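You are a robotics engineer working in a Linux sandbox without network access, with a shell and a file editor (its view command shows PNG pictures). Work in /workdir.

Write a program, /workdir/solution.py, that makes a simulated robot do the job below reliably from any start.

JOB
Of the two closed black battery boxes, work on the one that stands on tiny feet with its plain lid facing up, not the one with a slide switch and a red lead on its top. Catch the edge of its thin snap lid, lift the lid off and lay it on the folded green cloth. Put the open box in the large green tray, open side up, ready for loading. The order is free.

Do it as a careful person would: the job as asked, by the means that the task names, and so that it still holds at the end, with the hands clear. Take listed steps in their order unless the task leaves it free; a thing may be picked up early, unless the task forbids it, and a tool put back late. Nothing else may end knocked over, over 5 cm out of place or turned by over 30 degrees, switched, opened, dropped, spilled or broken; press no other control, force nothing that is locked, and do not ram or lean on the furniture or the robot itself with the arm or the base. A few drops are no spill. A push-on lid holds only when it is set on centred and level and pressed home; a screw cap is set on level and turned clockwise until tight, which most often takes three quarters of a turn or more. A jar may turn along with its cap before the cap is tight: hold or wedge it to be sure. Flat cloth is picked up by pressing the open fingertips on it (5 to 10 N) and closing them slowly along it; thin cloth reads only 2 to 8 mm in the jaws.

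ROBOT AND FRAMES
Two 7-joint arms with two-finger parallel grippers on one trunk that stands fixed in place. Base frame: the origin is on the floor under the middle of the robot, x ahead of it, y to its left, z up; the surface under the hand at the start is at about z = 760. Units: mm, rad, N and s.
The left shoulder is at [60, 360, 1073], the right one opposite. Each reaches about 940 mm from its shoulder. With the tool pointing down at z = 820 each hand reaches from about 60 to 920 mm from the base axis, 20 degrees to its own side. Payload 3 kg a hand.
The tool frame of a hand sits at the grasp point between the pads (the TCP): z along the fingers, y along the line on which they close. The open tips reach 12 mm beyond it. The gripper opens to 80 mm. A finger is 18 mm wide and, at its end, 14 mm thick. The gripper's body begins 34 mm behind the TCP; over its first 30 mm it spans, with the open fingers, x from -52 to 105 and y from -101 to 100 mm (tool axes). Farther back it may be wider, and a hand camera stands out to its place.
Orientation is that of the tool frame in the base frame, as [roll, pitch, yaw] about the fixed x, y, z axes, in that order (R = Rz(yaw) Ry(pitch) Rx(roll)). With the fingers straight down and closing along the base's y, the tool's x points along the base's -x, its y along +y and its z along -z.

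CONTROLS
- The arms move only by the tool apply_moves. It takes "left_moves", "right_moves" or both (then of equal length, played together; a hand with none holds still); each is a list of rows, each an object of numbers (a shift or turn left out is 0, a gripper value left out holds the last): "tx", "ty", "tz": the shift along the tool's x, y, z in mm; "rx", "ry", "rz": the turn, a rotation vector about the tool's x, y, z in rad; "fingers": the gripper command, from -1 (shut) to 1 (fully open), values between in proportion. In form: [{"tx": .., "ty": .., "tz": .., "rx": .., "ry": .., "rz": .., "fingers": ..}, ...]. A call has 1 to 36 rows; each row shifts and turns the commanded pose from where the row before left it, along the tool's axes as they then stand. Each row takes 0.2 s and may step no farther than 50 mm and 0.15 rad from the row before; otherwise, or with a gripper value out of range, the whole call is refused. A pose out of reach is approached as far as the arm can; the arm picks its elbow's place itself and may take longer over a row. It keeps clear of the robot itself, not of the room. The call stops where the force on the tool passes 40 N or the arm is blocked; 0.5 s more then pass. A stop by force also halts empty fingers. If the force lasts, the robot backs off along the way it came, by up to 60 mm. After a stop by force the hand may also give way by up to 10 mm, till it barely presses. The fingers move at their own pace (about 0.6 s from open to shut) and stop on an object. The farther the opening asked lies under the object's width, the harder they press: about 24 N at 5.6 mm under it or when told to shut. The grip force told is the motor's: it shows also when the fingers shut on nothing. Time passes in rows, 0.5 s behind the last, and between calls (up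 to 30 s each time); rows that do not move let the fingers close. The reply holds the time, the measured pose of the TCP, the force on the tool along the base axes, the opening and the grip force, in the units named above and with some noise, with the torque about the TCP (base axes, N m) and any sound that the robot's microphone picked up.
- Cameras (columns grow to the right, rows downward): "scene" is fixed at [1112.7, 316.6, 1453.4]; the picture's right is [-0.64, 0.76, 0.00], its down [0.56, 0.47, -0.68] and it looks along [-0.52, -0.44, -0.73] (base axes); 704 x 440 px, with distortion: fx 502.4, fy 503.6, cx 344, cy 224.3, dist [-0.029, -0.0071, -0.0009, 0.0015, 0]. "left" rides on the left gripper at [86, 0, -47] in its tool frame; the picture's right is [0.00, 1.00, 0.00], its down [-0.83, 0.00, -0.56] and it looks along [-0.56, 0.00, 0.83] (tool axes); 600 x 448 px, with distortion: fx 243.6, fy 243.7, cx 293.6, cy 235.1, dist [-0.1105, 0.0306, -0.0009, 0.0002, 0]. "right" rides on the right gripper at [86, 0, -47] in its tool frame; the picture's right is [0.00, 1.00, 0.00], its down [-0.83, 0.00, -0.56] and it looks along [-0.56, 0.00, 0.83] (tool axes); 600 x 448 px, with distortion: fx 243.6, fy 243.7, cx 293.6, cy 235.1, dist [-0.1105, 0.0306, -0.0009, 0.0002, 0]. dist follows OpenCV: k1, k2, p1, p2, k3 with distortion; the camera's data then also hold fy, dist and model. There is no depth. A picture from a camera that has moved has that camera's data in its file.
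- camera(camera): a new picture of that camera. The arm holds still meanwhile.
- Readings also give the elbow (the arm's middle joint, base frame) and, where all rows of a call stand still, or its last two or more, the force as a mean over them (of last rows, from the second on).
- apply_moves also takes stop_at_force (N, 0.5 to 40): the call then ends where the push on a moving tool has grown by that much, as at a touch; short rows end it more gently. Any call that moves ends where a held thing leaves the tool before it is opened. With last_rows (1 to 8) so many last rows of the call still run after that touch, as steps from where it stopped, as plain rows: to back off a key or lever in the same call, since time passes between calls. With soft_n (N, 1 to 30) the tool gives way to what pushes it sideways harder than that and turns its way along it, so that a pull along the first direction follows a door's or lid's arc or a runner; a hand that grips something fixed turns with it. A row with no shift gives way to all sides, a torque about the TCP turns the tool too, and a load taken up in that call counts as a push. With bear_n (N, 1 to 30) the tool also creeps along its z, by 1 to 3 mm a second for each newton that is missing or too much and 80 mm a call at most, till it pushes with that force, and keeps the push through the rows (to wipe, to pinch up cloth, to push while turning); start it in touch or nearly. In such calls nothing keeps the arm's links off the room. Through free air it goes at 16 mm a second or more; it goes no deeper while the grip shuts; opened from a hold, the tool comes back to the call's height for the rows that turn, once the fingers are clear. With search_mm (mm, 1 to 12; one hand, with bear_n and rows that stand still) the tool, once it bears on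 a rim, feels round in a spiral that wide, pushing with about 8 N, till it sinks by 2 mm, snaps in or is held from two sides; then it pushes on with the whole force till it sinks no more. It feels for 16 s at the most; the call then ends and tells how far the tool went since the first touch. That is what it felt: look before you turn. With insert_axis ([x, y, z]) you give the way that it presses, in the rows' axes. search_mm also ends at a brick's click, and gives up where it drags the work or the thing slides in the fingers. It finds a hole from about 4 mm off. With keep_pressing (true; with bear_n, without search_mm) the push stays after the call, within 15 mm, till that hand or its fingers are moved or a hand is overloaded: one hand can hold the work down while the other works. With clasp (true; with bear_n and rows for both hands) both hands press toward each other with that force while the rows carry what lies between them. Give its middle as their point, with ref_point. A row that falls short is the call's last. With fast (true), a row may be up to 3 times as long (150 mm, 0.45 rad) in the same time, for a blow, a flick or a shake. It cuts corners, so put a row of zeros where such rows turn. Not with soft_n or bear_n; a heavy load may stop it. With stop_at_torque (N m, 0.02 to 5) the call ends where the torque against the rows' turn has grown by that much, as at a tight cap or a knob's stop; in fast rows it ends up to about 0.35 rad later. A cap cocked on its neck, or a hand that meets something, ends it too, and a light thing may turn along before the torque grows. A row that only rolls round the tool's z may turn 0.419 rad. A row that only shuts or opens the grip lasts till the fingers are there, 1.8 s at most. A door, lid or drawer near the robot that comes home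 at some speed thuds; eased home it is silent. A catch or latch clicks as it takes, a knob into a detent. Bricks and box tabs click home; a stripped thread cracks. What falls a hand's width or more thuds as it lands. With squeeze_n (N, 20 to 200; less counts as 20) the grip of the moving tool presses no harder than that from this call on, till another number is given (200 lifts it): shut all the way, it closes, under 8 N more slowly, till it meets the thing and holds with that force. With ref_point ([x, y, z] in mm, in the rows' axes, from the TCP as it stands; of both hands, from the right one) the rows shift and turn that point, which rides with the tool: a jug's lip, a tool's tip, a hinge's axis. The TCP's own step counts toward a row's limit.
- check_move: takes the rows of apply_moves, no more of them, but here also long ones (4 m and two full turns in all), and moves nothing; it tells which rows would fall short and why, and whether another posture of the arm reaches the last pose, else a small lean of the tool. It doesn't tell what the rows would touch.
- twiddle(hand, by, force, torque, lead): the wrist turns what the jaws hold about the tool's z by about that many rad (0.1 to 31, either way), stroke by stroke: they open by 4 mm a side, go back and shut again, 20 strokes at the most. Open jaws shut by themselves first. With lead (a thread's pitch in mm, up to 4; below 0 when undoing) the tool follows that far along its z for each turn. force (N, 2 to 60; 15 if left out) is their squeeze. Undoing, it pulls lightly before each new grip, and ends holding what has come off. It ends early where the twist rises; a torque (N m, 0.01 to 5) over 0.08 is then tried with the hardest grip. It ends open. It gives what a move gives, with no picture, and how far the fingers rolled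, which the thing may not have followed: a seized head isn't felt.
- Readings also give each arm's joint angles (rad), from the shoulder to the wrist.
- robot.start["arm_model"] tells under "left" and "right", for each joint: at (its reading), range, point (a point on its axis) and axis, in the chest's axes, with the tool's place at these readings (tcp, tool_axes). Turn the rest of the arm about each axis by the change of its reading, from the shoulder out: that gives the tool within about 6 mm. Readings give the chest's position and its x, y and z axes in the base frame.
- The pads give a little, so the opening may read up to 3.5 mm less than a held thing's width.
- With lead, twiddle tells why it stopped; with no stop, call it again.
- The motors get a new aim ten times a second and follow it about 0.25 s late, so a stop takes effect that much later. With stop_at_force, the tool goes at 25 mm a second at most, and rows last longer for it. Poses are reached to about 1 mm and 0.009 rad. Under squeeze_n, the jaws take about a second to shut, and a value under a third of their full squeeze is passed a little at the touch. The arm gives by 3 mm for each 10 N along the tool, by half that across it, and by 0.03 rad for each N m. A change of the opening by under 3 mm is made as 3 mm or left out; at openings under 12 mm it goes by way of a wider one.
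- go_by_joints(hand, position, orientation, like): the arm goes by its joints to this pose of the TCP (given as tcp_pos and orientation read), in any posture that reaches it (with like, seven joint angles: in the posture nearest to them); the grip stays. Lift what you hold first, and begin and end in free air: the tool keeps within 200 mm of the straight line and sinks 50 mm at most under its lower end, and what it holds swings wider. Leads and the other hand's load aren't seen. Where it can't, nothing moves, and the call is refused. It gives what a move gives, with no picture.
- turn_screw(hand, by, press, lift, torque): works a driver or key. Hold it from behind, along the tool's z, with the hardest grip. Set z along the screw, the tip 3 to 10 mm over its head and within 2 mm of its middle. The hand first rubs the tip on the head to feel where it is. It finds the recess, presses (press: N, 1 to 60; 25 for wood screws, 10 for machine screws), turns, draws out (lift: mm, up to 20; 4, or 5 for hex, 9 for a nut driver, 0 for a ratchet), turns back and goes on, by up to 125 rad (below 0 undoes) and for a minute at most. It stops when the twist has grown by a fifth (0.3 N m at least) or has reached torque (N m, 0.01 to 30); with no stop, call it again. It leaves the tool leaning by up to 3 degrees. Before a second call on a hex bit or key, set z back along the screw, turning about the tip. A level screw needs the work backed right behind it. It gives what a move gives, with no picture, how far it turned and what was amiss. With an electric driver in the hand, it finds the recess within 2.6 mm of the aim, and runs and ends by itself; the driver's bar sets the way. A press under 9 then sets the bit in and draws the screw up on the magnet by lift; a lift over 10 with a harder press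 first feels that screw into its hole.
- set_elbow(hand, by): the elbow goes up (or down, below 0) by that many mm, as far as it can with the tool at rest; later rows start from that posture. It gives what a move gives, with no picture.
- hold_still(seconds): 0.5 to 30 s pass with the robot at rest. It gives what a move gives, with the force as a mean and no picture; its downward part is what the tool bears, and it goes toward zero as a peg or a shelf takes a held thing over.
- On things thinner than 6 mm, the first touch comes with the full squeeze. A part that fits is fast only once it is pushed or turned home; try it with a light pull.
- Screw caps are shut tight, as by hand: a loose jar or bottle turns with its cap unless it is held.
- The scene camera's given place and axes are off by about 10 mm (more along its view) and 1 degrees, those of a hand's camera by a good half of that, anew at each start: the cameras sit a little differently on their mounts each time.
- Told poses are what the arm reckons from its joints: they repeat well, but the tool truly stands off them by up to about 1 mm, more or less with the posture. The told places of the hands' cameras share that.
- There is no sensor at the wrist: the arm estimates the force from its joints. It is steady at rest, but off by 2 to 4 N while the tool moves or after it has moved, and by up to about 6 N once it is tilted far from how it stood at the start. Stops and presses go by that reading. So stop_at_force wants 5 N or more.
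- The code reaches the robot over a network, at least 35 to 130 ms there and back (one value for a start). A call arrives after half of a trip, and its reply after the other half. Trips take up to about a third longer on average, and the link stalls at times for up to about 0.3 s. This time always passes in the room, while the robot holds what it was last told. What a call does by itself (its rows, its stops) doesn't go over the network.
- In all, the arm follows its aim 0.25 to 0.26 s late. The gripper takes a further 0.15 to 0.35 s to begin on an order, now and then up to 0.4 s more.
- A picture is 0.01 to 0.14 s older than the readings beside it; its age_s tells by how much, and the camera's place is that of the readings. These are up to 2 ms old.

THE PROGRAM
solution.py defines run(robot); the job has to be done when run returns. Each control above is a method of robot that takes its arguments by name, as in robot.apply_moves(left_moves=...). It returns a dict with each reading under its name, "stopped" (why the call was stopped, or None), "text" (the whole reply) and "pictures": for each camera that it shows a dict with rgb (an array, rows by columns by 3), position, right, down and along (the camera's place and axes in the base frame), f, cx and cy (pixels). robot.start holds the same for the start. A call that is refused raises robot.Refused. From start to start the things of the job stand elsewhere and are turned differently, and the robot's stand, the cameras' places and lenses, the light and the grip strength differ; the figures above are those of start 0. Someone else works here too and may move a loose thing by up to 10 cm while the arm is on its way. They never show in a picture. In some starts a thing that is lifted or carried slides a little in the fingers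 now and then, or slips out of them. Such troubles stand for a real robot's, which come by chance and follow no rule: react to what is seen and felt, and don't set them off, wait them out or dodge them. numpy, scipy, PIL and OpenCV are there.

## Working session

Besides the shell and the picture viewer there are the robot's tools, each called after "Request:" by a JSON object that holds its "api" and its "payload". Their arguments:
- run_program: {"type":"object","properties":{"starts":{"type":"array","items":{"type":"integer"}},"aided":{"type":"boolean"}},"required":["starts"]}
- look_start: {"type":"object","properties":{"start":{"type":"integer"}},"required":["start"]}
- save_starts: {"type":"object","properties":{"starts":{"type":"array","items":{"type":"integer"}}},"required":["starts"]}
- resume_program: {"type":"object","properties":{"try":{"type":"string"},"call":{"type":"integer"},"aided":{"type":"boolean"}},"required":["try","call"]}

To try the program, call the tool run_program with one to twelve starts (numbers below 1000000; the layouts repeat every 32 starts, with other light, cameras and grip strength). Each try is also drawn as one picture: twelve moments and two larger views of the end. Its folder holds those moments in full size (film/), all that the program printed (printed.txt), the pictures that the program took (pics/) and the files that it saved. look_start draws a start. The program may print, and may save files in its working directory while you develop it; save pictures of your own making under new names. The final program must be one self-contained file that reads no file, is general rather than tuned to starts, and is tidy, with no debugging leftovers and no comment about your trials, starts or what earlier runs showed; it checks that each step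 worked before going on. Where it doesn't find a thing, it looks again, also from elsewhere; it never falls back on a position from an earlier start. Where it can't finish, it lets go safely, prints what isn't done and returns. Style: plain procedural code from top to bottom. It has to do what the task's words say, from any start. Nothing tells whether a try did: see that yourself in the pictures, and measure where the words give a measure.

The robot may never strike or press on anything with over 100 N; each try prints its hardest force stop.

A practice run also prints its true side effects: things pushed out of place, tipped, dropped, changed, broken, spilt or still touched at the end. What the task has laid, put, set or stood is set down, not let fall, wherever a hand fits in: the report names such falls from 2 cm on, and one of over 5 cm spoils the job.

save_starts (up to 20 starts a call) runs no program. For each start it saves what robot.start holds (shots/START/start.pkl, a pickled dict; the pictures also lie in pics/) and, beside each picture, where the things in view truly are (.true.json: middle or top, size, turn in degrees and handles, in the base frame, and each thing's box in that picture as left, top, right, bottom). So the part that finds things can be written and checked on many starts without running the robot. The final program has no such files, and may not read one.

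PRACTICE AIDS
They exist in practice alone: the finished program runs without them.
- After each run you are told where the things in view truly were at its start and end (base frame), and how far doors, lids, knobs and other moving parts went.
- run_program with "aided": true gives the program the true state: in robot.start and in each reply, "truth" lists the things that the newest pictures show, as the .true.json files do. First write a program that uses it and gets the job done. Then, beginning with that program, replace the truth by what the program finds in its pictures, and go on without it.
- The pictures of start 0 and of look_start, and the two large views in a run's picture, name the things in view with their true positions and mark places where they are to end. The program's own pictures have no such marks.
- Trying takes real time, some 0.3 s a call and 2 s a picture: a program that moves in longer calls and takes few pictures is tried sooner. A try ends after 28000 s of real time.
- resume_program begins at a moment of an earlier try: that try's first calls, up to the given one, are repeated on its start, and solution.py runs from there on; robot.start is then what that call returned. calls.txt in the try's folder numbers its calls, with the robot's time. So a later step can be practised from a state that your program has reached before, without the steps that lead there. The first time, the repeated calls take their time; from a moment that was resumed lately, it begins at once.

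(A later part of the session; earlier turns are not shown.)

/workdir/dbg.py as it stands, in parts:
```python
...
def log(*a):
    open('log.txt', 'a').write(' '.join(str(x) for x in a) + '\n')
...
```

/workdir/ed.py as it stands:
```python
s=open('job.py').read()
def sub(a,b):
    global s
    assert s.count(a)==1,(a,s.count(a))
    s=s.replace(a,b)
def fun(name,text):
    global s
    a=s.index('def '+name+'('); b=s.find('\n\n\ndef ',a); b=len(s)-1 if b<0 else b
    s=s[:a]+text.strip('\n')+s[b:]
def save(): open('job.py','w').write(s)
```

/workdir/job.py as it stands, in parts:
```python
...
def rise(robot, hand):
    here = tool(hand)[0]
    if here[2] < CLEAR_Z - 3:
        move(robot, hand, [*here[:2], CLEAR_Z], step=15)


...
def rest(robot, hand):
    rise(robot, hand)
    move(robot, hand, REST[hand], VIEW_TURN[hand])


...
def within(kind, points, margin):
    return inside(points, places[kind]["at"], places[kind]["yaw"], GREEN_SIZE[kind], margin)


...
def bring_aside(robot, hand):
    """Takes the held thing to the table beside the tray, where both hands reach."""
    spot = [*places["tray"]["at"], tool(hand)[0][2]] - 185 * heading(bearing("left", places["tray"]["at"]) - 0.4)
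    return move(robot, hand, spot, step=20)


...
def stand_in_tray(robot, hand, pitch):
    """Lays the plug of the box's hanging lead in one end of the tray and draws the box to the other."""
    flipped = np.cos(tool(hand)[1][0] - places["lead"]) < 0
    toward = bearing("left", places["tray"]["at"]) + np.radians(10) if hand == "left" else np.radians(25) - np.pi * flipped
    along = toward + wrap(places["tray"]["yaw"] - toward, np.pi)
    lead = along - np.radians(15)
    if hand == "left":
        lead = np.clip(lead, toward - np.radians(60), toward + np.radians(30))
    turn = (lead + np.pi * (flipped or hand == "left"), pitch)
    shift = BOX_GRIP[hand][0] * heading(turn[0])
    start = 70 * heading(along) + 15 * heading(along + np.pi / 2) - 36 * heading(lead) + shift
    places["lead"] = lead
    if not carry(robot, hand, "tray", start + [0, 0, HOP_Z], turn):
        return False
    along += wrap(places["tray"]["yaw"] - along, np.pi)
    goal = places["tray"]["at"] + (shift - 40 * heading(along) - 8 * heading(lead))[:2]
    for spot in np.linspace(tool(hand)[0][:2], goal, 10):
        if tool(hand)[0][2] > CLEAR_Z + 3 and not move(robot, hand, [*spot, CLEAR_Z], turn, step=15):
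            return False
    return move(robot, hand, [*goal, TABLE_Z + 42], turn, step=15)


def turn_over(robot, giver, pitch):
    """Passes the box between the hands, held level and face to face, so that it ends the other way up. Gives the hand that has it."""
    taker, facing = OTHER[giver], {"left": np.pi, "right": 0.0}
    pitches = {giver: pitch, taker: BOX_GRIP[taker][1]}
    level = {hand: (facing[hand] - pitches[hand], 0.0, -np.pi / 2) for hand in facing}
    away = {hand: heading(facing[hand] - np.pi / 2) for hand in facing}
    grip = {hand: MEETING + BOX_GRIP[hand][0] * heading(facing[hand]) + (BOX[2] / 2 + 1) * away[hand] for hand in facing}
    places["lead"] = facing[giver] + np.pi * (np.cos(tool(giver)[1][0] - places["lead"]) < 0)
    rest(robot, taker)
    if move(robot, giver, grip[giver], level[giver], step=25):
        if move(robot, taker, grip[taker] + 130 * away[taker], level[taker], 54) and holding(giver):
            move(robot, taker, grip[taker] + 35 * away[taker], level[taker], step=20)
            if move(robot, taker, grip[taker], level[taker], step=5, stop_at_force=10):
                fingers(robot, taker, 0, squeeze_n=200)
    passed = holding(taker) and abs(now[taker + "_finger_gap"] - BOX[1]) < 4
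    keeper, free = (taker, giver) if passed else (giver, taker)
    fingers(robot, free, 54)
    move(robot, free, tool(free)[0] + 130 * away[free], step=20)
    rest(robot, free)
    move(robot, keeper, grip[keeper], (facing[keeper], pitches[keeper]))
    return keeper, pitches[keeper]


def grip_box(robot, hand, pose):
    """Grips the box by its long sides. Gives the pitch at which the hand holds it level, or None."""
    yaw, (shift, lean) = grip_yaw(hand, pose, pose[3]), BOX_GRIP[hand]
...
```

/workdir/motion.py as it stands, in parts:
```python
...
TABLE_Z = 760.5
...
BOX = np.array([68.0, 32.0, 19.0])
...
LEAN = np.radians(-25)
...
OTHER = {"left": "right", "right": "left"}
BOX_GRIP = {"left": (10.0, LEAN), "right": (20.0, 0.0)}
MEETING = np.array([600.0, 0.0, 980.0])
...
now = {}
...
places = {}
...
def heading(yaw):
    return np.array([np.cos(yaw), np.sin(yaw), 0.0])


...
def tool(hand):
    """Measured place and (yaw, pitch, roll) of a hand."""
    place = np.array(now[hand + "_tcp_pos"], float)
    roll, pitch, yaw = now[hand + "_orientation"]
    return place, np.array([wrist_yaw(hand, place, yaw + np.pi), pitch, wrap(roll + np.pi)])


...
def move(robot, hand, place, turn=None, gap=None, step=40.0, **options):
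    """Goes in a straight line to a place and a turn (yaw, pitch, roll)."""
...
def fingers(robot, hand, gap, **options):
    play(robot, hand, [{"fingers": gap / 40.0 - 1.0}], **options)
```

```bash
cd /workdir && cat mkx.sh build.sh && cat > x11.py <<'E'
def show(h):
    print(h[0], np.round(tool(h)[0]), np.round(np.degrees(tool(h)[1])), now[h+"_joint angles"], now[h+"_elbow"], [l[:300] for l in now["text"].split("\n") if "short" in l or "reach" in l or "limit" in l])
def prepare(robot):
    pass
def work(robot):
    rest(robot,"left"); show("left"); rest(robot,"right")
    for keeper in ("left","right"):
        facing = {"left": np.pi, "right": 0.0}
        h=keeper; p=BOX_GRIP[h][1]
        level=(facing[h]-p,0.0,-np.pi/2); away=heading(facing[h]-np.pi/2)
        grip=MEETING + BOX_GRIP[h][0] * heading(facing[h]) + (BOX[2] / 2 + 1) * away
        move(robot,h,grip+130*away,level); show(h)
        move(robot,h,grip+35*away,level,step=20); show(h)
        move(robot,h,grip,level,step=5,stop_at_force=10); show(h)
        move(robot,h,grip,(facing[h],p)); show(h)
        for k in range(3):
            move(robot,h,[663,-160,930],(facing[h]-0.44,p),step=25); show(h)
        move(robot,h,[590,-160,850],(facing[h]-0.44,p),step=15); show(h)
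        rest(robot,h); show(h)
        move(robot,h,[663,-160,930],(facing[h]-0.44,p),step=25); show(h)
        rest(robot,h)
E
bash mkx.sh x11.py
```

```text
cat motion.py geom.py vision.py job.py $1 dbg.py > solution.py
cat motion.py geom.py vision.py job.py dbg.py > solution.py; python3 -c "import ast;ast.parse(open('solution.py').read())"
```

Request:
{"api": "run_program", "payload": {"starts": [0], "aided": true}}

```text
start 0: the program ran to its end; ended at 74 s after 26 calls; force stops 0; side effects: none; picture: runs/055_start0/film.png
truly, at the start (base frame, mm): footed battery box middle [864.0, 123.0, 770.0], turned -94.0 degrees; folded cleaning cloth middle [658.0, -371.0, 770.0], turned -149.0 degrees; kit tray top [716.0, -119.0, 762.0], turned 2.0 degrees; purple nine volt battery middle [747.0, 216.0, 769.0], turned -89.0 degrees; alkaline battery middle [748.0, 239.0, 768.0], turned 3.0 degrees; alkaline battery middle [748.0, 253.0, 768.0], turned 3.0 degrees; red battery lead middle [765.0, 152.0, 771.0]; black battery lead middle [767.0, 154.0, 770.0]; red jumper wire middle [715.0, 312.0, 762.0]; kit tray middle [716.0, -119.0, 774.0], turned 2.0 degrees; red jumper wire middle [729.0, 314.0, 762.0]; barrel plug middle [750.0, 103.0, 766.0], turned 123.0 degrees; flat battery box middle [789.0, 177.0, 771.0], turned 86.0 degrees; blue jumper pin middle [751.0, 312.0, 763.0], turned -77.0 degrees; flat battery box lid middle [789.0, 177.0, 762.0], turned 86.0 degrees; microphone board middle [797.0, 250.0, 766.0], turned -90.0 degrees
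truly, at the end (base frame, mm): footed battery box middle [864.0, 123.0, 770.0], turned -94.0 degrees; folded cleaning cloth middle [658.0, -371.0, 770.0], turned -149.0 degrees; kit tray top [716.0, -119.0, 762.0], turned 2.0 degrees; propeller middle [558.0, -566.0, 804.0], turned to 0.0 degrees (shut 0.0, open 360.0); motor module middle [550.0, -560.0, 780.0], turned -90.0 degrees; lamp module middle [650.0, -560.0, 775.0], turned -90.0 degrees; red jumper wire middle [715.0, 312.0, 762.0]; black jumper wire middle [720.0, 353.0, 762.0]; black jumper pin middle [713.0, 397.0, 763.0], turned 99.0 degrees; red jumper wire middle [729.0, 314.0, 762.0]; red jumper pin middle [726.0, 378.0, 763.0], turned 97.0 degrees; orange jumper wire middle [736.0, 354.0, 762.0]; green jumper wire middle [742.0, 358.0, 762.0]; white jumper wire middle [748.0, 353.0, 762.0]; blue jumper pin middle [751.0, 312.0, 763.0], turned -77.0 degrees; alkaline battery middle [748.0, 253.0, 768.0], turned 3.0 degrees
truly, parts that move: propeller turns from 0 (shut) to 360 (open) degrees: 0 at the start, 0 to 0 on the way, 0 at the end; red button cap slides from 0 (shut) to 0 (open) mm: -0 at the start, -0 to -0 on the way, -0 at the end; green button cap slides from 0 (shut) to 0 (open) mm: -0 at the start, -0 to -0 on the way, -0 at the end; blue button cap slides from 0 (shut) to 0 (open) mm: -0 at the start, -0 to -0 on the way, -0 at the end; white button cap slides from 0 (shut) to 0 (open) mm: -0 at the start, -0 to -0 on the way, -0 at the end
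.435, -1.58, 1.646, -1.826, 1.353, -2.023] [383.9, 369.2, 1115.0] ['left hand out of reach, approached as far as the arm can: row 6 (row 6: joint 1 at its end (1 is at the shoulder); short by 19.0 mm and 0.035 rad)']
l [ 638. -100.  947.] [-197.  -25.    0.] [2.857, -1.433, -1.581, 1.648, -1.827, 1.349, -2.021] [383.9, 369.2, 1115.0] ['left hand out of reach, approached as far as the arm can: row 1 (row 1: joint 1 at its end (1 is at the shoulder); short by 22.0 mm and 0.052 rad)']
l [ 638. -100.  947.] [-197.  -25.    0.] [2.857, -1.433, -1.581, 1.648, -1.826, 1.349, -2.021] [383.9, 369.2, 1115.0] ['left hand out of reach, approached as far as the arm can: row 1 (row 1: joint 1 at its end (1 is at the shoulder); short by 22.0 mm and 0.052 rad)']
l [ 637. -101.  944.] [-197.  -25.    0.] [2.859, -1.435, -1.585, 1.649, -1.829, 1.347, -2.018] [384.1, 368.2, 1115.0] ['left hand out of reach, approached as far as the arm can: row 1 (row 1: joint 1 at its end (1 is at the shoulder); short by 11.0 mm and 0.017 rad)']
l [541. 331. 999.] [-184.  -25.   -0.] [1.511, -1.436, -1.332, 2.557, -1.635, 1.314, -2.227] [122.1, 675.1, 1135.1] []
l [ 664. -160.  931.] [-205.  -25.   -0.] [1.037, 0.792, -0.394, 1.464, 0.25, 0.517, -2.962] [228.9, 135.9, 1241.0] []
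r [ 620. -141.  980.] [ -0.   0. -90.] [-0.051, 0.478, 0.082, 2.046, 1.571, 1.527, -0.951] [278.1, -363.9, 1316.0] []
r [620. -46. 980.] [ -0.   0. -90.] [0.054, 0.508, 0.171, 2.002, 1.691, 1.382, -0.953] [282.8, -334.1, 1310.0] []
r [620. -10. 980.] [  0.  -0. -90.] [0.096, 0.531, 0.201, 1.962, 1.723, 1.33, -0.942] [287.1, -322.2, 1303.9] []
r [620. -11. 980.] [-0. -0. -0.] [0.709, 0.429, -0.173, 1.723, 0.089, 0.998, 0.503] [225.1, -237.1, 1326.1] []
r [ 664. -160.  930.] [-25.   0.  -0.] [0.611, 0.442, -0.318, 1.866, 0.18, 0.859, 0.644] [242.9, -262.9, 1325.1] []
r [ 663. -160.  931.] [-25.   0.  -0.] [0.613, 0.438, -0.318, 1.869, 0.178, 0.86, 0.644] [243.0, -263.1, 1326.0] []
r [ 663. -160.  930.] [-25.  -0.   0.] [0.613, 0.442, -0.319, 1.866, 0.175, 0.869, 0.648] [243.1, -262.9, 1325.1] []
r [ 591. -160.  850.] [-25.   0.  -0.] [0.648, 0.415, -0.281, 2.157, 0.206, 0.59, 0.658] [233.0, -257.0, 1330.0] []
r [ 499. -500. 1001.] [ -0. -10.   0.] [0.255, -0.094, -0.539, 2.325, -0.112, 1.068, -0.211] [109.9, -390.9, 1394.1] []
r [ 663. -160.  930.] [-25.  -0.  -0.] [0.616, 0.44, -0.321, 1.868, 0.182, 0.864, 0.644] [242.9, -262.9, 1326.0] []
NOT done: the lid lies on the cloth
NOT done: the open box stands in the tray
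```

```bash
cd /workdir && grep PRINT runs/055_start0/log.txt | cut -c1-260 | head -8
```

```text
PRINT l [ 540.  331. 1000.] [-184.  -25.    0.] [0.274, -0.23, -0.239, 2.693, -0.169, 0.239, -3.025] [71.0, 377.1, 1398.8] []
PRINT l [589. 140. 981.] [-155.    0.  -90.] [1.874, -1.721, -1.679, 2.505, 0.333, -0.117, -3.651] [231.2, 632.0, 1017.1] []
PRINT l [590. 123. 983.] [-156.    0.  -89.] [1.927, -1.723, -1.669, 2.489, 0.326, -0.148, -3.637] [246.1, 622.9, 1017.0] ['left hand out of reach, approached as far as the arm can: row 2 (row 2: joint 2, 7 at its end (1 is at the shoulder); short by 20.0 mm a
PRINT l [590.  11. 980.] [-155.    0.  -90.] [2.29, -1.73, -1.787, 2.347, -0.375, -0.387, -3.025] [323.8, 540.0, 1006.1] []
PRINT l [590.  11. 979.] [-180.  -25.    0.] [2.861, -0.403, -2.204, 2.063, -0.988, 0.675, -1.834] [240.9, 343.1, 1343.8] []
PRINT l [ 639. -100.  947.] [-197.  -25.    0.] [2.857, -1.435, -1.58, 1.646, -1.826, 1.353, -2.023] [383.9, 369.2, 1115.0] ['left hand out of reach, approached as far as the arm can: row 6 (row 6: joint 1 at its end (1 is at the shoulder); short by 19.0 mm an
PRINT l [ 638. -100.  947.] [-197.  -25.    0.] [2.857, -1.433, -1.581, 1.648, -1.827, 1.349, -2.021] [383.9, 369.2, 1115.0] ['left hand out of reach, approached as far as the arm can: row 1 (row 1: joint 1 at its end (1 is at the shoulder); short by 22.0 mm a
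PRINT l [ 638. -100.  947.] [-197.  -25.    0.] [2.857, -1.433, -1.581, 1.648, -1.826, 1.349, -2.021] [383.9, 369.2, 1115.0] ['left hand out of reach, approached as far as the arm can: row 1 (row 1: joint 1 at its end (1 is at the shoulder); short by 22.0 mm a
```

```bash
cd /workdir && cat > /tmp/e.py <<'E'
exec(open('ed.py').read())
fun('turn_over','''
def turn_over(robot, giver, pitch):
    """Passes the box between the hands, held level and face to face, so that it ends the other way up. Gives the hand that has it."""
    taker, facing = OTHER[giver], {"left": np.pi, "right": 0.0}
    pitches = {giver: pitch, taker: BOX_GRIP[taker][1]}
    level = {hand: (facing[hand] - pitches[hand], 0.0, -np.pi / 2) for hand in facing}
    away = {hand: heading(facing[hand] - np.pi / 2) for hand in facing}
    grip = {hand: MEETING + BOX_GRIP[hand][0] * heading(facing[hand]) + (BOX[2] / 2 + 1) * away[hand] for hand in facing}
    places["lead"] = facing[giver] + np.pi * (np.cos(tool(giver)[1][0] - places["lead"]) < 0)
    rest(robot, taker)
    route = [(giver, 0, (facing[giver], 0), None), (giver, 0, level[giver], None), (taker, 200, (facing[taker], 0), 54),
             (taker, 200, level[taker], 54), (taker, 35, level[taker], 54)]
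    if all(move(robot, hand, grip[hand] + far * away[hand], turn, gap, 25) and holding(giver) for hand, far, turn, gap in route):
        if move(robot, taker, grip[taker], level[taker], step=5, stop_at_force=10):
            fingers(robot, taker, 0, squeeze_n=200)
    passed = holding(taker) and abs(now[taker + "_finger_gap"] - BOX[1]) < 4
    keeper, free = (taker, giver) if passed else (giver, taker)
    fingers(robot, free, 54)
    move(robot, free, tool(free)[0] + 200 * away[free], step=20)
    move(robot, free, tool(free)[0], (facing[free], 0))
    rest(robot, free)
    for lean in (0, pitches[keeper]):
        move(robot, keeper, grip[keeper], (facing[keeper], lean))
    return keeper, pitches[keeper]
''')
sub('''    return move(robot, hand, [*goal, TABLE_Z + 42], turn, step=15)
''','''    return move(robot, hand, [*goal, TABLE_Z + 42], turn, step=15) and within("tray", tool(hand)[0], -30)
''')
sub('''both hands reach."""
''','''both hands reach."""
    rise(robot, hand)
''')
save()
E
python3 /tmp/e.py && cat > x11.py <<'E'
_m=move
def move(robot,h,*a,**k):
    r=_m(robot,h,*a,**k)
    log('J',h[0], np.round(tool(h)[0]), np.round(np.degrees(tool(h)[1])), now[h+"_joint angles"], now[h+"_elbow"], now['stopped'], [l[40:150] for l in now["text"].split("\n") if "short" in l or "reach" in l or "limit" in l])
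    return r
def prepare(robot):
    places["lead"]=0
def work(robot):
    global holding
    h0=holding
    holding=lambda h:True
    BOX[1]=0
    for giver,at,turn in (("right",[592,-162,930],(-0.36,0)),("left",[800,50,930],(np.pi,LEAN)),("right",[700,-120,930],(0.5,-0.3))):
        rest(robot,"left"); rest(robot,"right")
        move(robot,giver,at,turn)
        h,p=turn_over(robot,giver,turn[1])
        move(robot,h,[663,-160,930],((np.pi if h=='left' else 0)-0.44,p),step=25)
        move(robot,h,[590,-160,850],((np.pi if h=='left' else 0)-0.44,p),step=15)
    holding=h0
E
bash mkx.sh x11.py
```

```text
(no output)
```

Request:
{"api": "run_program", "payload": {"starts": [0], "aided": true}}

```text
start 0: the program ran to its end; ended at 162 s after 59 calls; force stops 0; side effects: none; picture: runs/056_start0/film.png
truly, at the start (base frame, mm): footed battery box middle [864.0, 123.0, 770.0], turned -94.0 degrees; folded cleaning cloth middle [658.0, -371.0, 770.0], turned -149.0 degrees; kit tray top [716.0, -119.0, 762.0], turned 2.0 degrees; purple nine volt battery middle [747.0, 216.0, 769.0], turned -89.0 degrees; alkaline battery middle [748.0, 239.0, 768.0], turned 3.0 degrees; alkaline battery middle [748.0, 253.0, 768.0], turned 3.0 degrees; red battery lead middle [765.0, 152.0, 771.0]; black battery lead middle [767.0, 154.0, 770.0]; red jumper wire middle [715.0, 312.0, 762.0]; kit tray middle [716.0, -119.0, 774.0], turned 2.0 degrees; red jumper wire middle [729.0, 314.0, 762.0]; barrel plug middle [750.0, 103.0, 766.0], turned 123.0 degrees; flat battery box middle [789.0, 177.0, 771.0], turned 86.0 degrees; blue jumper pin middle [751.0, 312.0, 763.0], turned -77.0 degrees; flat battery box lid middle [789.0, 177.0, 762.0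], turned 86.0 degrees; microphone board middle [797.0, 250.0, 766.0], turned -90.0 degrees
truly, at the end (base frame, mm): footed battery box middle [864.0, 123.0, 770.0], turned -94.0 degrees; folded cleaning cloth middle [658.0, -371.0, 770.0], turned -149.0 degrees; kit tray top [716.0, -119.0, 762.0], turned 2.0 degrees; propeller middle [558.0, -566.0, 804.0], turned to 0.0 degrees (shut 0.0, open 360.0); motor module middle [550.0, -560.0, 780.0], turned -90.0 degrees; lamp module middle [650.0, -560.0, 775.0], turned -90.0 degrees; red jumper wire middle [715.0, 312.0, 762.0]; black jumper wire middle [720.0, 353.0, 762.0]; black jumper pin middle [713.0, 397.0, 763.0], turned 99.0 degrees; red jumper wire middle [729.0, 314.0, 762.0]; red jumper pin middle [726.0, 378.0, 763.0], turned 97.0 degrees; orange jumper wire middle [736.0, 354.0, 762.0]; green jumper wire middle [742.0, 358.0, 762.0]; white jumper wire middle [748.0, 353.0, 762.0]; blue jumper pin middle [751.0, 312.0, 763.0], turned -77.0 degrees; alkaline battery middle [748.0, 253.0, 768.0], turned 3.0 degrees
truly, parts that move: propeller turns from 0 (shut) to 360 (open) degrees: 0 at the start, 0 to 0 on the way, 0 at the end; red button cap slides from 0 (shut) to 0 (open) mm: -0 at the start, -0 to -0 on the way, -0 at the end; green button cap slides from 0 (shut) to 0 (open) mm: -0 at the start, -0 to -0 on the way, -0 at the end; blue button cap slides from 0 (shut) to 0 (open) mm: -0 at the start, -0 to -0 on the way, -0 at the end; white button cap slides from 0 (shut) to 0 (open) mm: -0 at the start, -0 to -0 on the way, -0 at the end; yellow button cap slides from 0 (shut) to 0 (open) mm: -0 at the start, -0 to -0 on the way, -0 at the end
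NOT done: the lid lies on the cloth
NOT done: the open box stands in the tray
```

```bash
cd /workdir && grep '^J' runs/056_start0/log.txt | cut -c1-230
```

```text
J l [ 539.  330. 1000.] [-184.  -25.   -0.] [0.283, -0.232, -0.248, 2.693, -0.161, 0.243, -3.033] [70.0, 378.1, 1398.8] None []
J r [ 500. -500. 1000.] [ -0. -10.   0.] [-0.106, -0.082, -0.183, 2.327, -0.073, 1.059, -0.244] [113.0, -381.0, 1394.9] None []
J r [ 591. -162.  929.] [-21.  -0.  -0.] [0.243, 0.246, 0.115, 2.142, -0.031, 0.759, 0.737] [209.9, -313.0, 1360.1] None []
J l [ 540.  330. 1000.] [-184.  -25.   -0.] [0.283, -0.229, -0.246, 2.69, -0.161, 0.243, -3.032] [71.0, 378.0, 1399.0] None []
J r [619. -10. 980.] [-0. -0.  0.] [0.375, 0.433, 0.213, 1.719, -0.11, 1.005, 0.632] [244.9, -268.1, 1326.1] None []
J r [621. -10. 981.] [  0.   0. -90.] [-0.424, 0.707, 0.812, 1.958, 1.478, 1.037, -0.958] [311.0, -408.1, 1277.1] None []
J l [589. 210. 980.] [-180.   -0.    0.] [0.398, 0.117, -0.122, 2.173, 0.01, 0.85, -2.876] [173.1, 322.9, 1376.9] None []
J l [590. 210. 980.] [-155.    0.  -90.] [-1.471, 1.709, 1.36, 2.534, -0.15, 0.056, -3.243] [170.8, 660.9, 1012.0] None []
J l [591. 130. 981.] [-155.    0.  -90.] [-1.236, 1.728, 1.468, 2.491, 0.337, -0.134, -3.655] [240.0, 626.0, 1015.1] None ['r as the arm can: row 4 (row 4: joint 2, 7 at its end (1 is at the shoulder); short by 13.0 mm and 0.017 r
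J l [590.  10. 980.] [-155.    0.  -90.] [-0.841, 1.698, 1.34, 2.344, -0.41, -0.403, -2.969] [326.9, 537.9, 1014.0] None []
J r [ 621. -211.  981.] [  0.   0. -90.] [-0.712, 0.595, 0.67, 2.04, 1.251, 1.367, -0.902] [268.0, -472.1, 1299.0] None []
J r [ 621. -210.  981.] [-0. -0. -0.] [-0.148, 0.216, 0.424, 2.054, -0.112, 0.895, 0.339] [205.0, -347.1, 1365.0] None []
J r [ 501. -501. 1000.] [  0. -10.   0.] [-0.438, -0.077, 0.147, 2.323, -0.051, 1.058, -0.269] [116.9, -372.9, 1394.0] None []
J l [591.  10. 980.] [-180.   -0.    0.] [-0.136, 0.487, 0.815, 1.819, -0.415, 1.014, -2.299] [263.8, 327.1, 1325.8] None []
J l [590.  10. 979.] [-180.  -25.    0.] [-0.038, 0.312, 0.668, 2.079, -0.829, 0.592, -1.916] [220.1, 315.0, 1354.1] None []
J l [ 663. -160.  931.] [-205.  -25.    0.] [0.236, 0.876, 0.654, 1.414, -0.935, 0.698, -2.335] [325.1, 244.8, 1225.0] None []
J l [ 590. -160.  850.] [-205.  -25.   -0.] [0.297, 0.848, 0.552, 1.634, -1.087, 0.527, -2.08] [317.9, 236.1, 1228.9] None []
J l [540. 330. 999.] [-184.  -25.   -0.] [-0.286, -0.237, 0.394, 2.69, 0.305, 0.243, -3.375] [68.0, 329.1, 1397.9] None []
J r [ 500. -500. 1000.] [ -0. -10.  -0.] [-0.438, -0.077, 0.145, 2.321, -0.044, 1.066, -0.267] [117.1, -374.0, 1394.1] None []
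J l [800.  51. 929.] [-180.  -25.    0.] [0.073, 0.846, 0.464, 1.363, -0.791, 0.702, -2.272] [342.1, 301.9, 1226.9] None []
J r [ 500. -500. 1000.] [ -0. -10.  -0.] [-0.438, -0.077, 0.145, 2.321, -0.044, 1.066, -0.267] [117.0, -373.0, 1394.0] None []
J l [590.  10. 980.] [-180.    0.   -0.] [-0.089, 0.463, 0.756, 1.822, -0.368, 1.002, -2.327] [259.0, 321.0, 1328.8] None []
J l [590.  11. 981.] [-155.    0.  -90.] [-0.85, 1.726, 1.365, 2.353, -0.333, -0.394, -3.056] [325.1, 538.9, 1008.2] None []
J r [ 619. -210.  980.] [ 0.  0. -0.] [-0.171, 0.213, 0.449, 2.066, -0.119, 0.885, 0.34] [203.9, -349.0, 1366.1] None []
J r [ 621. -210.  980.] [  0.   0. -90.] [-0.721, 0.6, 0.681, 2.04, 1.244, 1.36, -0.902] [268.0, -473.9, 1298.1] None []
J r [619. -45. 979.] [ -0.  -0. -90.] [-0.48, 0.665, 0.791, 2.004, 1.454, 1.089, -0.949] [300.1, -418.9, 1285.8] None []
J r [620. -11. 980.] [ -0.   0. -90.] [-0.421, 0.698, 0.805, 1.963, 1.487, 1.038, -0.963] [309.9, -407.0, 1277.9] None []
J l [590. 207. 982.] [-155.   -0.  -90.] [-1.463, 1.7, 1.367, 2.538, -0.126, 0.042, -3.259] [174.1, 661.1, 1016.1] None []
J l [590. 207. 982.] [-180.    0.    0.] [-0.887, 0.33, 1.216, 2.145, -0.396, 0.922, -2.583] [202.0, 412.0, 1362.9] None []
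J l [540. 331. 999.] [-184.  -25.    0.] [-0.651, -0.295, 0.794, 2.662, 0.604, 0.298, -3.588] [66.0, 291.0, 1391.9] None []
J r [620. -10. 981.] [0. 0. 0.] [0.375, 0.431, 0.209, 1.719, -0.105, 1.002, 0.62] [245.0, -268.8, 1326.0] None []
J r [620. -10. 979.] [ 0. -0. -0.] [0.375, 0.433, 0.209, 1.723, -0.105, 0.998, 0.62] [245.0, -268.8, 1326.0] None []
J r [ 663. -161.  929.] [-25.  -0.  -0.] [0.248, 0.421, 0.077, 1.873, -0.037, 0.852, 0.785] [256.2, -304.0, 1327.9] None []
J r [ 591. -160.  850.] [-25.   0.   0.] [0.284, 0.398, 0.075, 2.161, -0.059, 0.581, 0.846] [249.0, -297.9, 1332.0] None []
J l [ 540.  330. 1000.] [-184.  -25.    0.] [-0.649, -0.297, 0.792, 2.66, 0.602, 0.304, -3.587] [66.0, 290.7, 1391.8] None []
J r [ 501. -501.  999.] [  0. -10.  -0.] [-0.152, -0.073, -0.138, 2.32, -0.066, 1.063, -0.258] [115.8, -380.1, 1393.9] None []
J r [ 700. -120.  930.] [ 29. -17.  -0.] [0.269, 0.768, 0.147, 1.251, -0.133, 1.428, -0.07] [325.2, -275.1, 1243.1] None []
J l [ 540.  330. 1000.] [-184.  -25.   -0.] [-0.604, -0.286, 0.744, 2.665, 0.56, 0.293, -3.555] [66.0, 297.0, 1392.8] None []
J r [620. -10. 980.] [ 0. -0.  0.] [0.435, 0.431, 0.141, 1.717, -0.07, 1.0, 0.6] [242.0, -262.7, 1326.0] None []
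J r [620. -11. 979.] [ 17.   0. -90.] [-0.286, 0.778, 0.648, 1.749, 1.197, 1.312, -0.775] [332.2, -388.3, 1252.1] None []
J l [590. 210. 981.] [-180.   -0.    0.] [-0.777, 0.236, 1.08, 2.169, -0.276, 0.873, -2.672] [191.1, 385.8, 1370.9] None []
J l [590. 210. 981.] [-155.    0.  -90.] [-1.463, 1.665, 1.407, 2.532, 0.14, 0.061, -3.468] [175.1, 663.1, 1030.1] None []
J l [591. 118. 982.] [-156.    0.  -89.] [-1.201, 1.723, 1.473, 2.484, 0.321, -0.157, -3.629] [249.0, 620.0, 1017.1] None ['r as the arm can: row 5 (row 5: joint 2, 7 at its end (1 is at the shoulder); short by 25.0 mm and 0.017 r
J l [589.  11. 979.] [-155.   -0.  -90.] [-0.852, 1.728, 1.36, 2.354, -0.347, -0.391, -3.053] [324.0, 539.8, 1006.9] None []
J r [ 620. -211.  979.] [ 17.   0. -90.] [-0.552, 0.707, 0.525, 1.796, 1.028, 1.62, -0.803] [303.0, -461.1, 1267.0] None []
J r [ 621. -211.  979.] [-0.  0. -0.] [-0.038, 0.208, 0.309, 2.061, -0.079, 0.883, 0.316] [203.0, -340.0, 1365.9] None []
J r [ 500. -499. 1000.] [  0. -10.  -0.] [-0.326, -0.079, 0.037, 2.323, -0.054, 1.065, -0.262] [115.2, -375.9, 1394.1] None []
J l [590.  11. 981.] [-180.    0.    0.] [-0.12, 0.473, 0.794, 1.824, -0.396, 1.011, -2.307] [260.8, 325.0, 1327.9] None []
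J l [590.  10. 980.] [-180.  -25.    0.] [-0.019, 0.307, 0.646, 2.08, -0.813, 0.581, -1.934] [219.1, 314.0, 1353.8] None []
J l [ 663. -160.  930.] [-205.  -25.   -0.] [0.246, 0.873, 0.639, 1.412, -0.916, 0.691, -2.342] [323.9, 242.9, 1225.1] None []
J l [ 590. -160.  850.] [-205.  -25.   -0.] [0.312, 0.84, 0.532, 1.635, -1.07, 0.524, -2.08] [315.9, 232.8, 1230.9] None []
J l [ 543.  330. 1001.] [-184.  -25.    0.] [-0.288, -0.234, 0.391, 2.677, 0.279, 0.255, -3.358] [69.9, 330.0, 1398.0] None []
J r [ 501. -500. 1000.] [  0. -10.  -0.] [-0.328, -0.075, 0.037, 2.321, -0.056, 1.065, -0.262] [116.1, -375.9, 1393.9] None []
```

```bash
cd /workdir && ./build.sh
```

```text
(no output)
```

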